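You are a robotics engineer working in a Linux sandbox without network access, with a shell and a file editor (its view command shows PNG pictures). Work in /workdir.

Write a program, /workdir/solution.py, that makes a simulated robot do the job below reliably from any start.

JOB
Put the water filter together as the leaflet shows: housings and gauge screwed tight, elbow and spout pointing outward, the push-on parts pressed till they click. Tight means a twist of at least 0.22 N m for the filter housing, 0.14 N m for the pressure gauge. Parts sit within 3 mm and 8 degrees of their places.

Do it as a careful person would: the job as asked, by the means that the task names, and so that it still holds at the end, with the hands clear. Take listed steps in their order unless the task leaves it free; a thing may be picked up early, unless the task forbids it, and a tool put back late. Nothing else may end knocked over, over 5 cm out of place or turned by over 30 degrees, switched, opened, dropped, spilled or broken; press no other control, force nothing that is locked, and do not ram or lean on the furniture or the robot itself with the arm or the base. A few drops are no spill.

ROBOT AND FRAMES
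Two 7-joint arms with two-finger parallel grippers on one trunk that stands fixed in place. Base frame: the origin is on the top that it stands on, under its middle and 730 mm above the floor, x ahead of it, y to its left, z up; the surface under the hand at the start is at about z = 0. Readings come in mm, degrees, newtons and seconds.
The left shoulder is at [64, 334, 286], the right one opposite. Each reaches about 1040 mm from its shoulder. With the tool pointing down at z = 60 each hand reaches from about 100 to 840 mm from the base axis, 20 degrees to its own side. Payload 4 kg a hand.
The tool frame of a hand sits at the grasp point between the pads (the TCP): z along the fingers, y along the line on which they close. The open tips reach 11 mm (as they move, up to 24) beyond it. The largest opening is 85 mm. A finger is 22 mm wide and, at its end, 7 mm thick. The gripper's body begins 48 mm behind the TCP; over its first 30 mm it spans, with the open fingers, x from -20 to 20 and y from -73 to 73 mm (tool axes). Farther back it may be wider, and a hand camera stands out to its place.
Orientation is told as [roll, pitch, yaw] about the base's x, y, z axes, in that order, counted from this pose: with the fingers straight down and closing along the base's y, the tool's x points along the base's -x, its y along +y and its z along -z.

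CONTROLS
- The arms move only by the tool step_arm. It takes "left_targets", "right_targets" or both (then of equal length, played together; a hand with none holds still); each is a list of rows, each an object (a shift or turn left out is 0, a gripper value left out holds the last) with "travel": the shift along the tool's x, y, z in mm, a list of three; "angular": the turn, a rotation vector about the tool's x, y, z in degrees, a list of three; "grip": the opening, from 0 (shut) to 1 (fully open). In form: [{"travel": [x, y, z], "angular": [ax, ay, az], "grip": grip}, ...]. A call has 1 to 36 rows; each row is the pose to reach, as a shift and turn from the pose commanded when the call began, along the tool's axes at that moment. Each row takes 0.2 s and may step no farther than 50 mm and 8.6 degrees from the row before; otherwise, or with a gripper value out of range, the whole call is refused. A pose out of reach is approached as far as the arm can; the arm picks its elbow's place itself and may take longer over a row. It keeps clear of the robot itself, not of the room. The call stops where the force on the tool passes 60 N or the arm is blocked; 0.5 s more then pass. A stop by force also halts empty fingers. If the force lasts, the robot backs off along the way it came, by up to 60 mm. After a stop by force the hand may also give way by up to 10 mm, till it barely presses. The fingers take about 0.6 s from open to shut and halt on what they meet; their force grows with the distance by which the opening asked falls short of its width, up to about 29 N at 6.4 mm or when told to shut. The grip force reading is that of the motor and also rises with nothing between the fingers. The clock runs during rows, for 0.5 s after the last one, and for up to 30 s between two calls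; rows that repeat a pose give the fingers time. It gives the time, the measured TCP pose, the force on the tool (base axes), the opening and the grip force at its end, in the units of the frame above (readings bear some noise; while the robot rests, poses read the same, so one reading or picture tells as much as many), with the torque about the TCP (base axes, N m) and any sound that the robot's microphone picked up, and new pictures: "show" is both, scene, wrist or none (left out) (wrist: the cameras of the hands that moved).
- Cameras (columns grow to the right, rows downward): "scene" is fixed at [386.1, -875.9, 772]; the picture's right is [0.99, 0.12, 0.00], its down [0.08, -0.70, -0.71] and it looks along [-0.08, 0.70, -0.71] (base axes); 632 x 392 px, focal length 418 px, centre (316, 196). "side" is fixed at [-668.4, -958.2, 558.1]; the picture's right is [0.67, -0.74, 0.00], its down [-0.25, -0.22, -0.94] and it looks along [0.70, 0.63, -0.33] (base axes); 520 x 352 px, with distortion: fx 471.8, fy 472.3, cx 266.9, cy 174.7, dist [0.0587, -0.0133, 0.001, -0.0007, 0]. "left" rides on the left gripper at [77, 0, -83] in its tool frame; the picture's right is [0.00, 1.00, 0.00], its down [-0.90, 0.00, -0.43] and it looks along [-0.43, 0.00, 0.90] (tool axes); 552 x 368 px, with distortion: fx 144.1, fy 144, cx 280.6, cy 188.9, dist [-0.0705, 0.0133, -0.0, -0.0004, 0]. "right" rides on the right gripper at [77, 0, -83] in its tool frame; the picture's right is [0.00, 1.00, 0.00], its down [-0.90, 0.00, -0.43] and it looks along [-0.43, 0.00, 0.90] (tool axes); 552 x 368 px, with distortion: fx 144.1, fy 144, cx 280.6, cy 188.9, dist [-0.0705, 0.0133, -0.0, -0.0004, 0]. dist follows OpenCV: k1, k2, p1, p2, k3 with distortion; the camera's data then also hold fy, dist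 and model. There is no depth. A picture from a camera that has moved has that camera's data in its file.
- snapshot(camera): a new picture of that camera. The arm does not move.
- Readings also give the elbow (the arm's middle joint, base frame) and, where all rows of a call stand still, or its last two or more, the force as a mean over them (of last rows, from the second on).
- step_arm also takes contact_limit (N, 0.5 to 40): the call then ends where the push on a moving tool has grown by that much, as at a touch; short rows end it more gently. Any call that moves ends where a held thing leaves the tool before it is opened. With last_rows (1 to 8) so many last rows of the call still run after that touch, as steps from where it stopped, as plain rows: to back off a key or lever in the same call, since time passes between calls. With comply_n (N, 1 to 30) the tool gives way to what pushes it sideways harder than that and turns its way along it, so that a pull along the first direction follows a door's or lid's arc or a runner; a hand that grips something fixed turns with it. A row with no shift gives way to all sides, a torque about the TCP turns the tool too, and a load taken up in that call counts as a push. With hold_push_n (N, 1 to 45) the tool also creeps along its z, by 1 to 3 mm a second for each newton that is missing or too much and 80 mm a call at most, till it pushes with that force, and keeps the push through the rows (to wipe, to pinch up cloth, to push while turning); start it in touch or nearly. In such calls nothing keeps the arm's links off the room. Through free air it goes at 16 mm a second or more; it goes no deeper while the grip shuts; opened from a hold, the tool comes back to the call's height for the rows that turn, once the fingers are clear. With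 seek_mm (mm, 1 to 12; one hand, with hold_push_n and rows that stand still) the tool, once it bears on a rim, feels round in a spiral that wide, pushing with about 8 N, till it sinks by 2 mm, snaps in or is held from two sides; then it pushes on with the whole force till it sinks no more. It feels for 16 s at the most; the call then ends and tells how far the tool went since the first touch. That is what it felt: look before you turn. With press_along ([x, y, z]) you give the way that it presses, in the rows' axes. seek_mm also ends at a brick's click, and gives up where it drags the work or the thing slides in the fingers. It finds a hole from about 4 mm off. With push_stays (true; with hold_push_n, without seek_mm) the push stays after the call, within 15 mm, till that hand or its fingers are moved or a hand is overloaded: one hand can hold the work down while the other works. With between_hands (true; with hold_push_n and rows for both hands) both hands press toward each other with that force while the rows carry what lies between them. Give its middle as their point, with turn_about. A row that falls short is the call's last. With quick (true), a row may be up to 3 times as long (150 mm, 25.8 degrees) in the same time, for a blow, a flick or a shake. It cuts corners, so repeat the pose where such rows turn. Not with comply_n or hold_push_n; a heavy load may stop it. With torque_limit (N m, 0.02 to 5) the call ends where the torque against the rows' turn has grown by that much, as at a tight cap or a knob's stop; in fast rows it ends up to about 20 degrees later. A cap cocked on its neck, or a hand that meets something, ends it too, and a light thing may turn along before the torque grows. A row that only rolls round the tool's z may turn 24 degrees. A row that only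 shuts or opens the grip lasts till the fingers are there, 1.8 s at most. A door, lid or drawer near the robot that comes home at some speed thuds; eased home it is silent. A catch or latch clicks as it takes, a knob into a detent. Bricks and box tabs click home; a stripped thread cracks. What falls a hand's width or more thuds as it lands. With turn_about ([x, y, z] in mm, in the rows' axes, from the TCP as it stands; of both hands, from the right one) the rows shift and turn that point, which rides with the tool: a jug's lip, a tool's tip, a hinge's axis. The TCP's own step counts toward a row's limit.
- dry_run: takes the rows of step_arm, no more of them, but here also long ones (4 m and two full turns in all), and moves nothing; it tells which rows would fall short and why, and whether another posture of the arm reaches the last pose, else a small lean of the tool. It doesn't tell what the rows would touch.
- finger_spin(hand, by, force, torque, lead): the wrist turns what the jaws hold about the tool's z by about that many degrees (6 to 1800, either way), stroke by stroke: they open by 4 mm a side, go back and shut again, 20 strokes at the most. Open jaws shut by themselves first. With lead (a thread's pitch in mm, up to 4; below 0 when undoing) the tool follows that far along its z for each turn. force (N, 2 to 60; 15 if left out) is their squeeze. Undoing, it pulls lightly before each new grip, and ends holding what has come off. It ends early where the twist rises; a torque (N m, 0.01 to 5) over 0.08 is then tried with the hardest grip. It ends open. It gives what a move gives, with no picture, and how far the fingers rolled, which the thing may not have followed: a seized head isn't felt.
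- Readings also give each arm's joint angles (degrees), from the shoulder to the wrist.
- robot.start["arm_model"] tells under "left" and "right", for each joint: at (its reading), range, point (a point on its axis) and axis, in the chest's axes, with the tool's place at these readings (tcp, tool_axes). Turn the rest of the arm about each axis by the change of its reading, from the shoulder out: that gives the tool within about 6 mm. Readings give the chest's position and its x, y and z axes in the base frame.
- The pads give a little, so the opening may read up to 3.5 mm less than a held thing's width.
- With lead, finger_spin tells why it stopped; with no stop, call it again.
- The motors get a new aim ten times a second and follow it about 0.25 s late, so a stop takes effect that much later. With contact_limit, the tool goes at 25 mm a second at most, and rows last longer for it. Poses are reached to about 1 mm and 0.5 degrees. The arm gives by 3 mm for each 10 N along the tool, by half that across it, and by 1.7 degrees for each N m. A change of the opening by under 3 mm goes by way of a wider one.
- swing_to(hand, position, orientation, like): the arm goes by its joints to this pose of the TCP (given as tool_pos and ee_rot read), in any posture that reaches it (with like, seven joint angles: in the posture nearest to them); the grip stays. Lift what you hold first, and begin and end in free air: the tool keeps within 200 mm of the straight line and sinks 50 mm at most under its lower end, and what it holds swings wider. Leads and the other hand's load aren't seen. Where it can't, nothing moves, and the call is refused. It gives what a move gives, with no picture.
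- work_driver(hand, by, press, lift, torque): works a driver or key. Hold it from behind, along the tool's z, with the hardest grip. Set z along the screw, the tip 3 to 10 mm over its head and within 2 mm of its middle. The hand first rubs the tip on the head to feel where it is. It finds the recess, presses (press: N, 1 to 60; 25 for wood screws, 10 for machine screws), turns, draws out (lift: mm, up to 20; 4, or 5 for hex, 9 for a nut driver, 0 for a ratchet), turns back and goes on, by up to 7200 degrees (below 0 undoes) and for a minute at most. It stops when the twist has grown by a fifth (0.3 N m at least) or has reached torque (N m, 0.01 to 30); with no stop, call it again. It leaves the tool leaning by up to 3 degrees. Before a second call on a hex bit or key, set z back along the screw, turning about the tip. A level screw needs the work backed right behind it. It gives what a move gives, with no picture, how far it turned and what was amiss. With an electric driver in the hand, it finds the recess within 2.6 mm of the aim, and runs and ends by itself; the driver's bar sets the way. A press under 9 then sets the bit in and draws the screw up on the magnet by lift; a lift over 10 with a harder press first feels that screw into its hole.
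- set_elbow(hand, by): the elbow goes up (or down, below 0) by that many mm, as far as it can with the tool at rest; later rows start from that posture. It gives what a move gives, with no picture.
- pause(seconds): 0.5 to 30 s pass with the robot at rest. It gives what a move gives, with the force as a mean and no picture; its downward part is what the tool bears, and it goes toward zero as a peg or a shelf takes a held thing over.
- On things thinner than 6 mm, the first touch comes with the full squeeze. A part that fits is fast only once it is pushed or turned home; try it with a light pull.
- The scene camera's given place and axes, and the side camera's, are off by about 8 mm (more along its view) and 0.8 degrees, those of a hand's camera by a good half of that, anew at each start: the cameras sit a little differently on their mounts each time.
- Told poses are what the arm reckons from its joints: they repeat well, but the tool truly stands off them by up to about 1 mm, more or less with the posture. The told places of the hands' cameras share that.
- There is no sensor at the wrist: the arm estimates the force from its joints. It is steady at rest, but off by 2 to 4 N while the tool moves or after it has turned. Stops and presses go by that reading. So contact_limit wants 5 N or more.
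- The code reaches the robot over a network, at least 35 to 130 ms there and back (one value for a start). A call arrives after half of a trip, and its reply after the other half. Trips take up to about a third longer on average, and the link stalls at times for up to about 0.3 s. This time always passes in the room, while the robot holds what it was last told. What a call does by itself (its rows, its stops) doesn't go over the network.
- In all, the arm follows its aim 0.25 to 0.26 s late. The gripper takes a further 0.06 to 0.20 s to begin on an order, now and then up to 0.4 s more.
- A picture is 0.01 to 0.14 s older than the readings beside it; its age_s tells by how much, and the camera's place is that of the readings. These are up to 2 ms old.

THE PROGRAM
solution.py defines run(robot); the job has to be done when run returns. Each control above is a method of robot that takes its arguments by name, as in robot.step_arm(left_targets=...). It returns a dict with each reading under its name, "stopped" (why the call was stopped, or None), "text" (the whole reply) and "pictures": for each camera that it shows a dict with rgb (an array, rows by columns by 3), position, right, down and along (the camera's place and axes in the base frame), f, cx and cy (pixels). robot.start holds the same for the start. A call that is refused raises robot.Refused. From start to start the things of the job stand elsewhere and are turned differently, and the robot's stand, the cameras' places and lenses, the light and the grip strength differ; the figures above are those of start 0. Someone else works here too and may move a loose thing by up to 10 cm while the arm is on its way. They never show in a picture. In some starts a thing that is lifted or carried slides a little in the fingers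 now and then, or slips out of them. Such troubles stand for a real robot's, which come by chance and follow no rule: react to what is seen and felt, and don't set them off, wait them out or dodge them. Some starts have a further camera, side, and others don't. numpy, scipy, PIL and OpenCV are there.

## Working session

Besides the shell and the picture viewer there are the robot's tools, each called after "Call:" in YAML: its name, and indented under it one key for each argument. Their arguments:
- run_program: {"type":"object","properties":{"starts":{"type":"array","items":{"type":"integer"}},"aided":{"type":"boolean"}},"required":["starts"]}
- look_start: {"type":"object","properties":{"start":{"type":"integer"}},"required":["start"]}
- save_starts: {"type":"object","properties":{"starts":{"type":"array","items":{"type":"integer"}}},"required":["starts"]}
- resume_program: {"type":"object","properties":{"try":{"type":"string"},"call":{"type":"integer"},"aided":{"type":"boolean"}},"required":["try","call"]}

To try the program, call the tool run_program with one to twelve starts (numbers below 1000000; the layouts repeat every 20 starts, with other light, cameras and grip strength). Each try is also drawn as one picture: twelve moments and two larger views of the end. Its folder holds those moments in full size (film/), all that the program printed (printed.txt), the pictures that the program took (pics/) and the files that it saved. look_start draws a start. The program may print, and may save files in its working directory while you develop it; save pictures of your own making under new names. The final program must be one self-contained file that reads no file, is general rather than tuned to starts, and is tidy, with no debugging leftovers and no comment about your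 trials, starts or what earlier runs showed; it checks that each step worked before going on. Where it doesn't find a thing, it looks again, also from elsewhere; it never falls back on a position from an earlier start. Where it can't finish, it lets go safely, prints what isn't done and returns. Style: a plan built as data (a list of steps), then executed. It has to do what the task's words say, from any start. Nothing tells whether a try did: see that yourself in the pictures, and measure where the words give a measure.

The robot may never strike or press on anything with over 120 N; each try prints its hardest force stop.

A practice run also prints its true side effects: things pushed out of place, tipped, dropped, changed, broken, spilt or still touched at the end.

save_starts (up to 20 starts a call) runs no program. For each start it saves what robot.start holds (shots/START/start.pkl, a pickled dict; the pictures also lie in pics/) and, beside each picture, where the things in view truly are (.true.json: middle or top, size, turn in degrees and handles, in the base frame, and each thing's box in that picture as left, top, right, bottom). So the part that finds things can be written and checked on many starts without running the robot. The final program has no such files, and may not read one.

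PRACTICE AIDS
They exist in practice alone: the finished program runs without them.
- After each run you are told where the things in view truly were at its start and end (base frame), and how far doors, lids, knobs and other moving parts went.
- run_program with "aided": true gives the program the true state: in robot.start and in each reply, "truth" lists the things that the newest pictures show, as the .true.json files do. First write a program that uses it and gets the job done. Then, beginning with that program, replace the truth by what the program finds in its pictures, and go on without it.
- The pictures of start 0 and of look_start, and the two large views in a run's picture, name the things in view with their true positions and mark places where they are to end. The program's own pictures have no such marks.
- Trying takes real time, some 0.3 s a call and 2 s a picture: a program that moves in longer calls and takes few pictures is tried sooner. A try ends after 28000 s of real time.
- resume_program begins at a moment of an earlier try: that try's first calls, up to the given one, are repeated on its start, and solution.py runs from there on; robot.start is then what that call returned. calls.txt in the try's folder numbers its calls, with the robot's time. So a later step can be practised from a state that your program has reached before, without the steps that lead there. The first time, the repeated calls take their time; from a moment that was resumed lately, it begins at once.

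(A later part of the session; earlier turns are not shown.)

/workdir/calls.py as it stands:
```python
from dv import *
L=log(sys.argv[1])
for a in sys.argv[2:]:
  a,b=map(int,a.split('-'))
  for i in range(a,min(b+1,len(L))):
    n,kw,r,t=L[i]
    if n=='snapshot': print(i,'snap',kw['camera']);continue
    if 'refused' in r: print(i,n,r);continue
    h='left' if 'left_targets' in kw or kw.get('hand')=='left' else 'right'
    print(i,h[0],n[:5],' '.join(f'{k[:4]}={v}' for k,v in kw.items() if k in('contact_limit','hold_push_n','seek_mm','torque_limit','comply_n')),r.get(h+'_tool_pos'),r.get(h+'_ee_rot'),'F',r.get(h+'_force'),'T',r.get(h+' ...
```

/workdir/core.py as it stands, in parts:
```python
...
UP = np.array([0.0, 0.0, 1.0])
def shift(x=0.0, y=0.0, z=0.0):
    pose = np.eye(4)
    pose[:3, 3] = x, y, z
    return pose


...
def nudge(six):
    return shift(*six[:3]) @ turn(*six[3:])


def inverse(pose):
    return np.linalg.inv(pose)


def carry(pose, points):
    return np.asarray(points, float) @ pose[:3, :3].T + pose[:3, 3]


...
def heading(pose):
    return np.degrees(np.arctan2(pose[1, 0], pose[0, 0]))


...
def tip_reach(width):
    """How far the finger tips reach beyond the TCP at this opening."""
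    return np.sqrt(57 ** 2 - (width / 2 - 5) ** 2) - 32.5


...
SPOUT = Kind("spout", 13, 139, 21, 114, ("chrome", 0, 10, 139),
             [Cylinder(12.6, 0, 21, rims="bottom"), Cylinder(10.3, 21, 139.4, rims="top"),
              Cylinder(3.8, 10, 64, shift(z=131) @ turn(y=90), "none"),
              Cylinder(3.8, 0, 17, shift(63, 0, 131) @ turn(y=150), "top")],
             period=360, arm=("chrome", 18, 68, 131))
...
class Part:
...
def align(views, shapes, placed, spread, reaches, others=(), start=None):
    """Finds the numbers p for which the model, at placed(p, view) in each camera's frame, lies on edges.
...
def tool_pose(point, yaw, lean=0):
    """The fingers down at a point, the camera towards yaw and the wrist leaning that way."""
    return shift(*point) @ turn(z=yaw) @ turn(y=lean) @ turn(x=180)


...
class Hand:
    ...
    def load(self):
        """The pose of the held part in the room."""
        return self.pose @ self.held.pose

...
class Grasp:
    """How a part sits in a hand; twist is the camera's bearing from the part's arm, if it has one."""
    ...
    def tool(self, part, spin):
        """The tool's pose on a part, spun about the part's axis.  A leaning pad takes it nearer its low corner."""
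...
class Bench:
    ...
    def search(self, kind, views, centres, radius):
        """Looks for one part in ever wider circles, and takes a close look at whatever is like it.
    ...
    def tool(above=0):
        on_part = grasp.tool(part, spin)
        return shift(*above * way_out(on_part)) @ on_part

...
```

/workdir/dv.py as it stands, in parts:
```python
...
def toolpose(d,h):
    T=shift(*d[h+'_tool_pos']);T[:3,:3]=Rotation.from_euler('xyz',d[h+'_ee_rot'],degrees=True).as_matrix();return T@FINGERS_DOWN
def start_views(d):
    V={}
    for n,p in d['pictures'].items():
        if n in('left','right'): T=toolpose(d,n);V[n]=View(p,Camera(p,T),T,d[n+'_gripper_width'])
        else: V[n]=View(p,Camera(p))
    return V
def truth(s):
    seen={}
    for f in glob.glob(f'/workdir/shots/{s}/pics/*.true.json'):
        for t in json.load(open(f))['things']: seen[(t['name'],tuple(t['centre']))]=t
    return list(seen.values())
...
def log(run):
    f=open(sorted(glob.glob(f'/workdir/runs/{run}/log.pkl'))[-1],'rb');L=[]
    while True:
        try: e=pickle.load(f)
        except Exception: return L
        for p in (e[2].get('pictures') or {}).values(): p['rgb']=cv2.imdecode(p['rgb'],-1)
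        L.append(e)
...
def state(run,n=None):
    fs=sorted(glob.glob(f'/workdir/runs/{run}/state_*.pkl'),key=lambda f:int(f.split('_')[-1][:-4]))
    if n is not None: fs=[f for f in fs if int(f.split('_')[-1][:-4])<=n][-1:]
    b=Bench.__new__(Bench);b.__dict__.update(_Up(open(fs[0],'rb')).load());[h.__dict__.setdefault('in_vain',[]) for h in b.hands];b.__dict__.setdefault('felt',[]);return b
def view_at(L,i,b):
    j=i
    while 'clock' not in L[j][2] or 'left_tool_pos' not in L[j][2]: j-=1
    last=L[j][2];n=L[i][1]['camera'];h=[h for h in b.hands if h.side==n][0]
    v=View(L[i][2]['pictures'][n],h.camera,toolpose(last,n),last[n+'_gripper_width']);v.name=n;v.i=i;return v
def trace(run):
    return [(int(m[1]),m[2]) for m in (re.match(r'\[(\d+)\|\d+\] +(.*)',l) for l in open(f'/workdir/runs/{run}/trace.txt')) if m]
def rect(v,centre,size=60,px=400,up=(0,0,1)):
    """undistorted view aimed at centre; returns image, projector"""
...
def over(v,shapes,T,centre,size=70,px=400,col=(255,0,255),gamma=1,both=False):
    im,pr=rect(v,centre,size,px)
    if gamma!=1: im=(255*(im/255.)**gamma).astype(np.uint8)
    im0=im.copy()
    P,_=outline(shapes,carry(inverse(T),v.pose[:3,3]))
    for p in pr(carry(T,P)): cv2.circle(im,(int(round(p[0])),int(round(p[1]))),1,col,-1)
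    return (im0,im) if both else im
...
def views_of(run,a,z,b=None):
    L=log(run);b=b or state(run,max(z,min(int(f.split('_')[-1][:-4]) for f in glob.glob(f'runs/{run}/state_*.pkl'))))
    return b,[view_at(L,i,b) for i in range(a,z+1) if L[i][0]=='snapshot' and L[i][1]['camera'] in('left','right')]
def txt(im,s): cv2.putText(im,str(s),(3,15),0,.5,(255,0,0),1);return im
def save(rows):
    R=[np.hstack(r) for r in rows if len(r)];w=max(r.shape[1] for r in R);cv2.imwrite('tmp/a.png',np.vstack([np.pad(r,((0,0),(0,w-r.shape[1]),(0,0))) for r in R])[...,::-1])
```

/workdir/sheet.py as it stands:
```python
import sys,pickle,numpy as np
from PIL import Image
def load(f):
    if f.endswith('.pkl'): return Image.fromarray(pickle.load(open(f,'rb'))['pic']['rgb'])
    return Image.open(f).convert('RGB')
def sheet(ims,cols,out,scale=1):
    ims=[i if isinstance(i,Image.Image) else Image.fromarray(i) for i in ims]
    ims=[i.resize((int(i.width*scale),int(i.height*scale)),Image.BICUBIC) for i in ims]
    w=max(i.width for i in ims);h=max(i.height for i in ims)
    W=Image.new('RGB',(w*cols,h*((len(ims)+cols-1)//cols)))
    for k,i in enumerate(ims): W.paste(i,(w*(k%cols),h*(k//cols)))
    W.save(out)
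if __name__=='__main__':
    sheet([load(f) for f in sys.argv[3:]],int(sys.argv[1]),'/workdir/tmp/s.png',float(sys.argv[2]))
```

View /workdir/tmp/a.png

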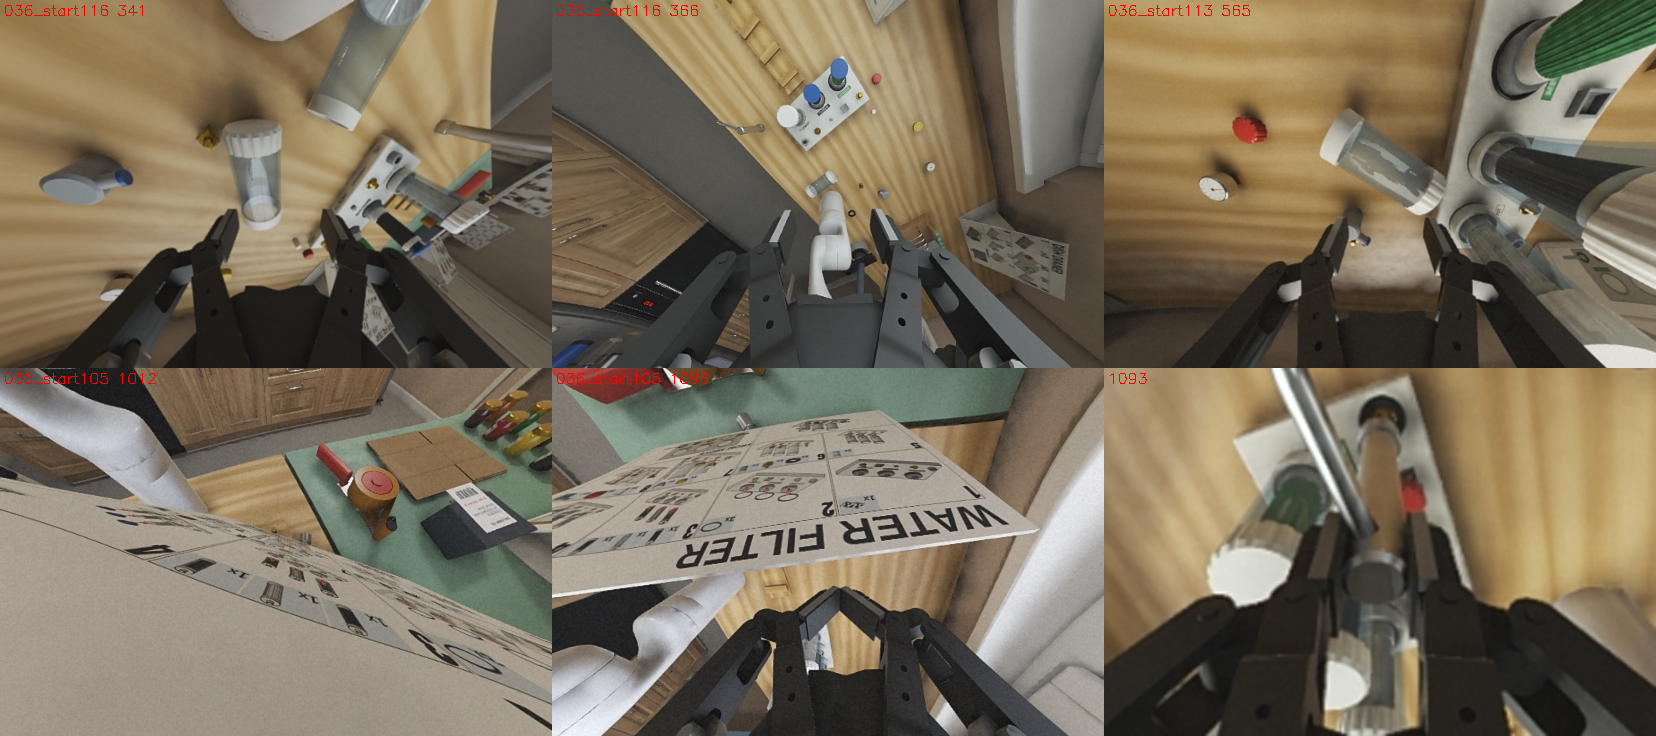

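```bash
cd /workdir && cat > t42.py <<'E'
from dv import *
import os
vec=lambda s,k=1:np.array(s.split('[')[k].split(']')[0].split(),float)
out=[]
for d in sorted(glob.glob('runs/03[056]_*')):
    run=os.path.basename(d);T=trace(run)
    if not any(s.startswith('CHOOSE 19') for n,s in T): continue
    L=log(run);b=state(run,9999);c=None
    for n,s in T:
        if s.startswith('CHOOSE'):
            m=re.search(r"\('(\w+)', 'lean', (-?\d+), 'tw', (-?\d+)",s)
            c=dict(run=run,side=m[1],lean=int(m[2]),tw=int(m[3]),loads=[],pos=None,peck=None) if m and 'via None' in s and 'E 19' in s and ', 0) (' in s else None
        if not c: continue
        if s.startswith('load'): c['loads'].append((n,vec(s)))
        if s.startswith('peck'): c['peck']=s.split()[1]
        if s.startswith('press') and c['pos'] is None and c['loads']:
            H=inverse(Grasp(None,c['lean'],c['tw']).tool(Part(SPOUT,shift(z=0)),0))
            H[:3,3]=carry(inverse(toolpose(L[n][2],c['side'])),vec(s,2))
            c['pos']=H@shift(*-sum(l[1][:3] for l in c['loads']))
            c['views']=[view_at(L,l[0],b) for l in c['loads'][:2]];out.append(c)
pickle.dump(out,open('tmp/loads.pkl','wb'))
E
python3 t42.py; cat > t43.py <<'E'
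from dv import *
C=pickle.load(open('tmp/loads.pkl','rb'));ims=[]
for c in C:
    kind=SPOUT;pose=c['pos'];res=[]
    for view in c['views']:
        H=view.holder
        pivot = inverse(H) @ tool_pose(carry(H, (0, 0, tip_reach(kind.width) - 8)), heading(H))
        moved=lambda p: pivot @ nudge(p) @ inverse(pivot) @ pose
        placed=lambda p,view: inverse(view.camera.mount) @ moved(p)
        r=[align([view], kind.shapes, lambda p,v:placed(p+(0,0,0,0,t,0),v), (1, 0.5, 0.1, 0, 0.1, 3), (3, 2, 2)) for t in (-6,-4,-2,0,2,4)]
        res.append([int(100*x[1]) for x in r])
        if c['peck'] or len(ims)<2: ims.append(txt(over(view,kind.shapes,H@moved(r[3][0]),carry(H@pose,20*UP),70,200),c['run'][9:]))
    print(c['run'][1:3],c['run'][9:],c['lean'],c['tw'],c['peck'],*res)
save([ims[:6],ims[6:12]])
E
python3 t43.py; python3 - <<'E'
import sys;sys.path.insert(0,'/workdir')
from dv import *
print([t for t in truth(5) if t['name']=='spout' or 'faucet' in t['name'] or 'spout' in t['name'] and 'collar' not in t['name']])
E
grep -h "CHOOSE 19" runs/0*_start{25,45,65}/trace.txt 2>/dev/null | cut -c1-70| head -3; sed -n 1,12p runs/036_start105/trace.txt | cut -c1-130
```

```text
30 50 8 160 None [62, 68, 70, 85, 82, 55] [63, 76, 66, 79, 76, 61]
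30 54 0 -20 None [58, 63, 68, 68, 61, 58] [56, 58, 66, 63, 62, 60]
30 55 0 20 None [54, 63, 59, 62, 56, 49] [45, 60, 56, 39, 55, 49]
30 55 0 20 None [56, 55, 56, 62, 48, 44] [48, 52, 55, 64, 54, 46]
30 57 0 0 None [61, 59, 56, 55, 59, 53] [58, 53, 56, 59, 67, 65]
35 81 0 -20 None [60, 57, 64, 66, 50, 50] [56, 55, 58, 64, 52, 47]
35 83 8 -20 37 [54, 54, 56, 65, 53, 46] [54, 56, 61, 64, 55, 52]
35 83 0 0 None [53, 51, 54, 56, 50, 45] [55, 58, 57, 64, 57, 56]
35 86 0 160 None [60, 63, 68, 71, 70, 60] [60, 69, 70, 78, 69, 69]
35 89 0 20 None [43, 55, 49, 70, 65, 59] [40, 52, 53, 71, 69, 56]
35 92 -8 160 None [42, 64, 73, 76, 64, 50] [50, 64, 73, 77, 62, 42]
35 94 0 -20 None [55, 45, 43, 41, 39, 38] [56, 43, 40, 38, 39, 39]
35 95 0 20 None [36, 46, 47, 51, 55, 54] [37, 45, 52, 57, 63, 59]
35 97 0 0 None [51, 54, 60, 60, 57, 56] [57, 57, 65, 68, 67, 58]
35 98 0 160 None [55, 61, 69, 74, 62, 44] [46, 49, 63, 69, 58, 52]
36 100 4 160 None [66, 73, 72, 83, 62, 65] [67, 69, 69, 84, 68, 57]
36 101 0 -20 10 [56, 57, 54, 66, 59, 40] [59, 69, 62, 67, 64, 53]
36 102 0 20 None [47, 51, 52, 59, 54, 55] [52, 57, 51, 60, 55, 55]
36 103 8 -20 None [62, 58, 59, 69, 59, 50] [57, 60, 61, 70, 63, 57]
36 108 0 200 None [52, 63, 69, 72, 75, 58] [51, 61, 61, 68, 69, 45]
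36 110 8 160 None [59, 63, 64, 70, 51, 38] [52, 54, 50, 72, 58, 53]
36 111 0 -20 36 [49, 54, 66, 62, 58, 54] [58, 67, 61, 68, 60, 51]
36 111 0 0 None [65, 63, 62, 65, 62, 53] [60, 64, 59, 60, 62, 42]
36 113 8 20 None [51, 50, 53, 65, 61, 56] [50, 51, 55, 69, 58, 60]
36 116 0 0 None [59, 59, 64, 65, 61, 55] [62, 65, 65, 72, 69, 63]
36 87 0 200 None [41, 49, 60, 64, 53, 48] [32, 35, 41, 62, 44, 50]
36 99 0 200 None [56, 66, 72, 63, 70, 54] [42, 45, 52, 59, 60, 31]
[]
[991|2362] CHOOSE 19 spout (319, -2, 38, 91) None via None
[994|2362] CHOOSE 19 spout (319, -2, 38, 91) None via None
[997|2362] CHOOSE 19 spout (319, -2, 38, 91) None via None
[21|85]  look [289.8 360.2 327.7 134.9]
[25|108]  look [ 230.  -230.8  327.  -135. ]
[28|126]  look [ 470.2 -100.3  327.4   -0.2]
[30|143]  look [109.6 100.1 327.2 179.9]
[32|154]  look [  79.3 -140.   326.9  180. ]
[39|178]  look [ 500.3 -199.5  327.1  -45.1]
[44|196]  look [ 289.8 -340.5  327.   -90.1]
[47|215]  look [439.7  50.8 326.5  90.3]
[47|215] SURVEY 16 missing ['spout'] [('housing', 442, -115), ('housing', 186, -296), ('housing', 351, -308), ('cap', 444, 42), ('
[47|215]  guess 16 [('0.38', 327, 487, 12, 91), ('0.23', 26, 292, 69, 0), ('0.20', 327, 487, 12, 91)]
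[61|266]  guess 3 [('0.54', 327, 487, 12, 91), ('0.22', 327, 487, 12, 91), ('0.14', 233, 316, 12, 91)]
[61|266] SEARCH spout 19 [('spout', 327, 487, 12, 91)]
```

View /workdir/tmp/a.png

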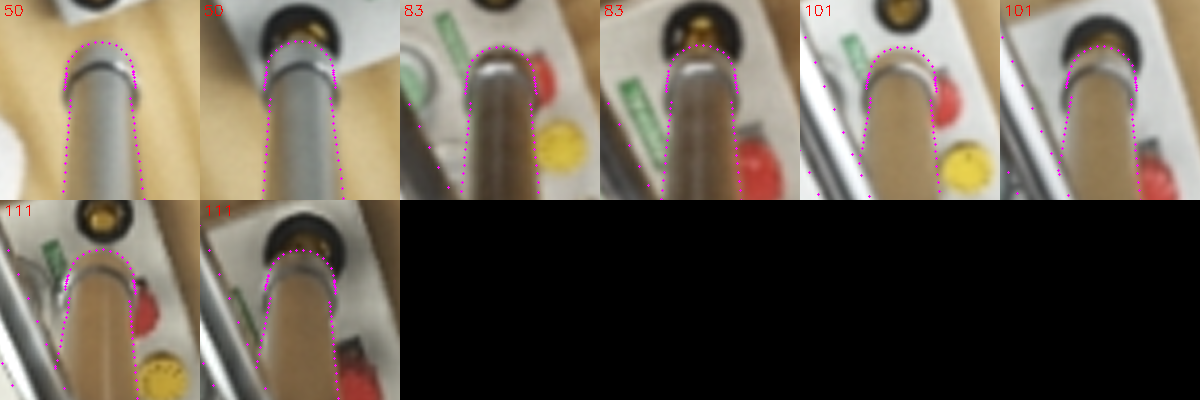

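```bash
cd /workdir && cat > t44.py <<'E'
from dv import *
b,V=views_of('036_start105',0,61)
L=log('036_start105');S=start_views(L[0][2]);P=np.array([327,487,40.])
ims=[txt(rect(v,P,330,240)[0],n) for n,v in S.items()]+[txt(rect(v,P,330,240)[0],v.i) for v in V if v.i<26 or v.i>50]
save([ims[:7],ims[7:14]])
E
python3 t44.py; python3 calls.py 036_start105 1-21 | grep -v snap | cut -c1-80;  python3 calls.py 036_start105 1005-1011 | grep -v snap | cut -c1-130
```

```text
1 l swing  [204.0, 534.4, 479.7] [0.2, 0.2, -124.9] F [-1.9, 1.5, -0.2] T -0.5 w
2 r swing  [200.0, 59.7, 194.6] [-0.1, 0.0, 0.0] F [2.7, 1.4, 2.2] T 0.01 w 85.0
4 r swing  [339.7, -20.0, 194.7] [-0.1, -0.1, -132.2] F [-1.6, 0.8, -1.0] T -0.0
6 r swing  [199.8, 59.8, 194.8] [0.0, 0.0, 140.3] F [-1.1, 0.0, -0.4] T 0.03 w 8
8 r swing  [289.0, -206.3, 304.9] [0.0, -0.1, 135.3] F [-2.4, -1.1, 0.7] T -0.03
9 r swing  [313.4, -389.7, 399.7] [-0.3, -0.2, 130.3] F [-1.7, -0.2, 1.2] T -0.0
10 r swing  [203.3, -534.7, 480.4] [0.1, 0.1, 125.0] F [-0.3, -3.3, 1.0] T -0.04
11 l swing  [302.9, 422.5, 399.3] [0.0, -0.2, 164.3] F [-3.2, 1.4, -0.1] T -0.52
12 l swing  [313.0, 270.8, 304.6] [0.1, -0.2, 93.4] F [-2.9, -0.2, 0.2] T -0.38 
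13 l swing  [309.9, 59.6, 195.1] [0.3, -0.2, 22.5] F [0.2, -0.7, 2.0] T -0.19 w 
15 l swing  [170.5, -19.8, 194.6] [-0.1, -0.2, 107.2] F [-1.1, 1.0, -0.8] T -0.4
17 l swing  [310.3, 59.9, 195.5] [-0.2, 0.2, -117.3] F [-3.7, -0.8, -0.4] T -0.6
19 l swing  [304.7, 241.4, 276.9] [0.0, -0.2, -81.1] F [-1.1, -1.2, -0.7] T -0.4
20 l swing  [289.8, 360.2, 327.7] [-0.1, -0.1, -45.1] F [-0.7, -2.0, -0.9] T -0.
1005 l step_  [207.2, 146.3, 197.6] [-0.2, -3.8, 108.9] F [0.4, 1.8, -2.2] T 0.07 w 39.8  
1006 l swing  [319.2, 231.6, 210.4] [0.0, 0.2, 137.1] F [-0.9, -0.2, -1.4] T -0.02 w 39.8  
1007 l swing  [343.9, 481.2, 199.2] [-0.8, -35.9, 160.8] F [2.2, -2.5, 11.0] T 0.26 w 39.8  
1011 l swing  [346.1, 479.8, 192.8] [0.1, 45.0, -19.8] F [1.6, -1.1, -1.0] T 0.14 w 39.8  
```

View /workdir/tmp/a.png

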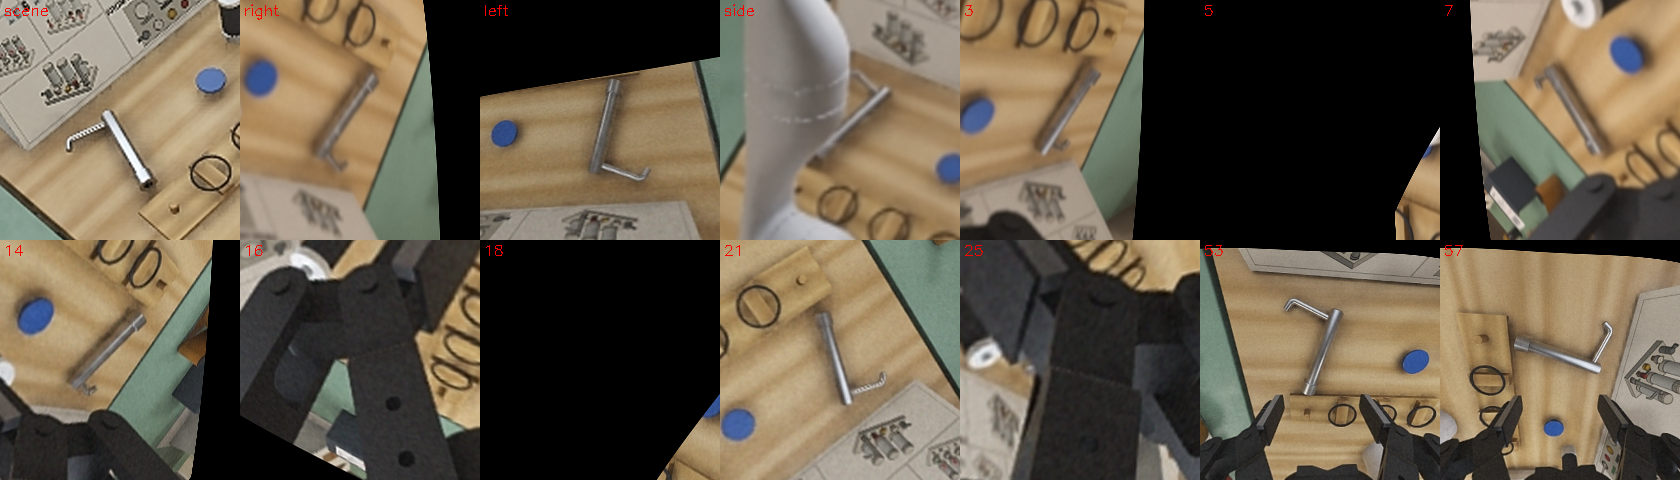

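```bash
cd /workdir && wc -l src/* && cat src/60_grasps.py
```

```text
   257 src/10_geometry.py
   132 src/20_parts.py
   229 src/30_vision.py
    69 src/40_table.py
   137 src/45_finding.py
   162 src/47_fallen.py
   189 src/50_arms.py
   127 src/60_grasps.py
   314 src/70_bench.py
   510 src/80_work.py
    86 src/85_base.py
    49 src/90_run.py
  2261 total
# ---------------------------------------------------------------- choosing grasps

LEANS = 0, 4, -4, 8, -8, 15, -15, 22, -22, 30, -30
STEEP_LEANS = 38, -38                                   # for a part that stands under the bracket
SIDE_LEANS = -55, -65, -78, -135, 46, 60, 78, 130       # for a part that has fallen over
SPIN_STEP = 10


@dataclass(frozen=True)
class Grasp:
    """How a part sits in a hand; twist is the camera's bearing from the part's arm, if it has one."""
    hand: Hand
    lean: float
    twist: float
    level: float = 0.53     # where on its length a tall part is held from the side

    def side_hold(self, kind):
        """How far the tips reach beyond a part's axis, and the heights on it between which they lie."""
        slope = np.radians(abs(self.lean))
        beyond = min(kind.width / 2 - 1.2 - 11 * abs(np.cos(slope)), 14 if kind.height > 50 else kind.height / 14 + 1)
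        span = 2 * (11 * np.sin(slope) + beyond * abs(np.cos(slope)))
        if kind.height > 50:
            low = self.level * kind.height - span / 2
        elif abs(self.lean) < 90:
            low = 1
        else:
            low = max(section.top for section in BODIES[kind].sections if section.top - section.bottom > 5) - 1 - span
        return beyond, low, low + span

    def width(self, kind):
        if self.lean not in SIDE_LEANS:
            return kind.width
        _, low, high = self.side_hold(kind)
        held = [section for section in BODIES[kind].sections if section.top > low and section.bottom < high]
        return max(2 * section.radius for section in held)

    def tool(self, part, spin):
        """The tool's pose on a part, spun about the part's axis.  A leaning pad takes it nearer its low corner."""
        kind = part.kind
        if self.lean in SIDE_LEANS:
            beyond, low, high = self.side_hold(kind)
            aside, tips = 0, (low + high) / 2
        else:
            aside, beyond = 0.16 * self.lean, 0
            tips = max(kind.grip, 0.4 - part.pose[2, 3])
            tips += (11 - abs(aside)) * np.sin(np.radians(abs(self.lean))) * (kind.grip > 0)
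        return (part.pose @ tool_pose(tips * UP, spin + self.twist, self.lean)
                @ shift(-aside, 0, beyond - tip_reach(self.width(kind))))


def grasps_for(part, hands):
    leans, twists = LEANS + STEEP_LEANS * int(apart(part.pose, np.eye(4)) < 100), (-20, 0, 20, 160, 180, 200)
    if part.lying():
        upward = np.degrees(np.arctan2(part.pose[2, 1], part.pose[2, 0]))
        leans, twists = LEANS + SIDE_LEANS, (upward, upward + 180)
    twists = twists if part.kind.arm else (0,)
    off_centre = product(hands, SIDE_LEANS, twists, (0.3, 0.7) * int(part.lying() and part.kind.height > 50))
    return [Grasp(*choice) for choice in (*product(hands, leans, twists), *off_centre)]


@dataclass
class Approach:
    """The best way to bring a grasp to a place; from that spin the hand can turn clockwise by sweep."""
    cost: float
    spin: float
    sweep: float = 0


def approaches(part, grasps, obstacles, unknown, play, turning=False):
    """The approach of each grasp that can reach a part, with the fingers open by play beyond it.

    unknown(points) tells which points lie in space that has not been seen to be free.
    """
    kind, place = part.kind, part.middle()
    near = [shape for shape in obstacles if clearance([shape], place[None])[0] < 300]
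    top = carry(part.pose, circle(8)[0] * kind.radius + kind.height * UP)

    def cost(grasp, spin):
        hand, tool = grasp.hand, grasp.tool(part, spin)
        lean = tilt(tool @ FINGERS_DOWN)
        if part.lying() and lean > 53:
            return np.inf
        path = np.outer(np.linspace(0, CLEAR_HEIGHT - part.pose[2, 3], 10), way_out(tool))
        if not (hand.reaches(tool) and hand.reaches(shift(*path[-1]) @ tool)):
            return np.inf
        points = carry(tool, hand_points(kind.width + play))
        room = clearance(near, points).min()
        if room > 2 and np.linalg.norm(place) < 230:
            room = min(room, clearance([BRACKET], (points + path[:6, None]).reshape(-1, 3)).min())
        if room < (4 if turning else 2) or lean + tilt(part.pose) > 35 and points[:, 2].min() < 0.5:
            return np.inf
        blind = hidden(near, (tool @ hand.camera.mount)[:3, 3] + 30 * UP, top).mean()
        _, _, roll, _, aside = hand.stance(tool)
        cramped = (max(220 - hand.passes(hand.wrist(tool)), 0) / 30 + max(22 - clearance(COLUMNS, points).min(), 0)
                   + 3 * (abs(roll) + 1.5 * abs(aside) > 160))
        if lean > 50:
            wrist = hand.shoulder + hand.wrist(tool) + 85 * circle(12)[0] - 60 * UP
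            cramped += 40 * (unknown(wrist).any() or clearance(obstacles, wrist).min() < 1)
            cramped += max(380 - np.linalg.norm(hand.wrist(tool)), 0) / 2
        failed = sum(4 + 12 * (abs(wrap(heading(pose) - heading(tool))) < 35)
                     for pose in hand.in_vain if apart(pose, tool) < 40)
        return (20 / min(room, 20) + 5 * blind + min(40 * unknown(points).mean(), 5) + cramped + failed
                + (lean / 18) ** 2 + (aside / 20) ** 2 + (roll / 200) ** 2 + 15 * abs(grasp.level - 0.5))

    found = {}
    spins = -np.arange(0, 360, kind.period or SPIN_STEP)
    for grasp in grasps:
        if part.lying() and found.get(Grasp(grasp.hand, grasp.lean, grasp.twist), Approach(99, 0)).cost < 20:
            continue
        costs = np.array([cost(grasp, spin) for spin in spins])
        ways = [Approach(c, spin) for c, spin in zip(costs, spins)]
        if turning:
            rolls = [grasp.hand.stance(grasp.tool(part, spin))[2] for spin in spins]
            ways = [Approach(np.roll(costs, -i)[:n + 1].max() + 25 / n, spins[i], n * SPIN_STEP)
                    for i, n in product(range(len(spins)), range(3, 25)) if n * SPIN_STEP - 205 < rolls[i] < 172]
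        best = min(ways, key=lambda way: way.cost)
        if np.isfinite(best.cost):
            found[grasp] = best
    return found


def best_grasp(source, target):
    """The cheapest grasp that both sets of approaches have, with its cost."""
    shared = [(source[grasp].cost + target[grasp].cost, grasp) for grasp in source if grasp in target]
    return min(shared, key=lambda found: found[0], default=(np.inf, None))
```

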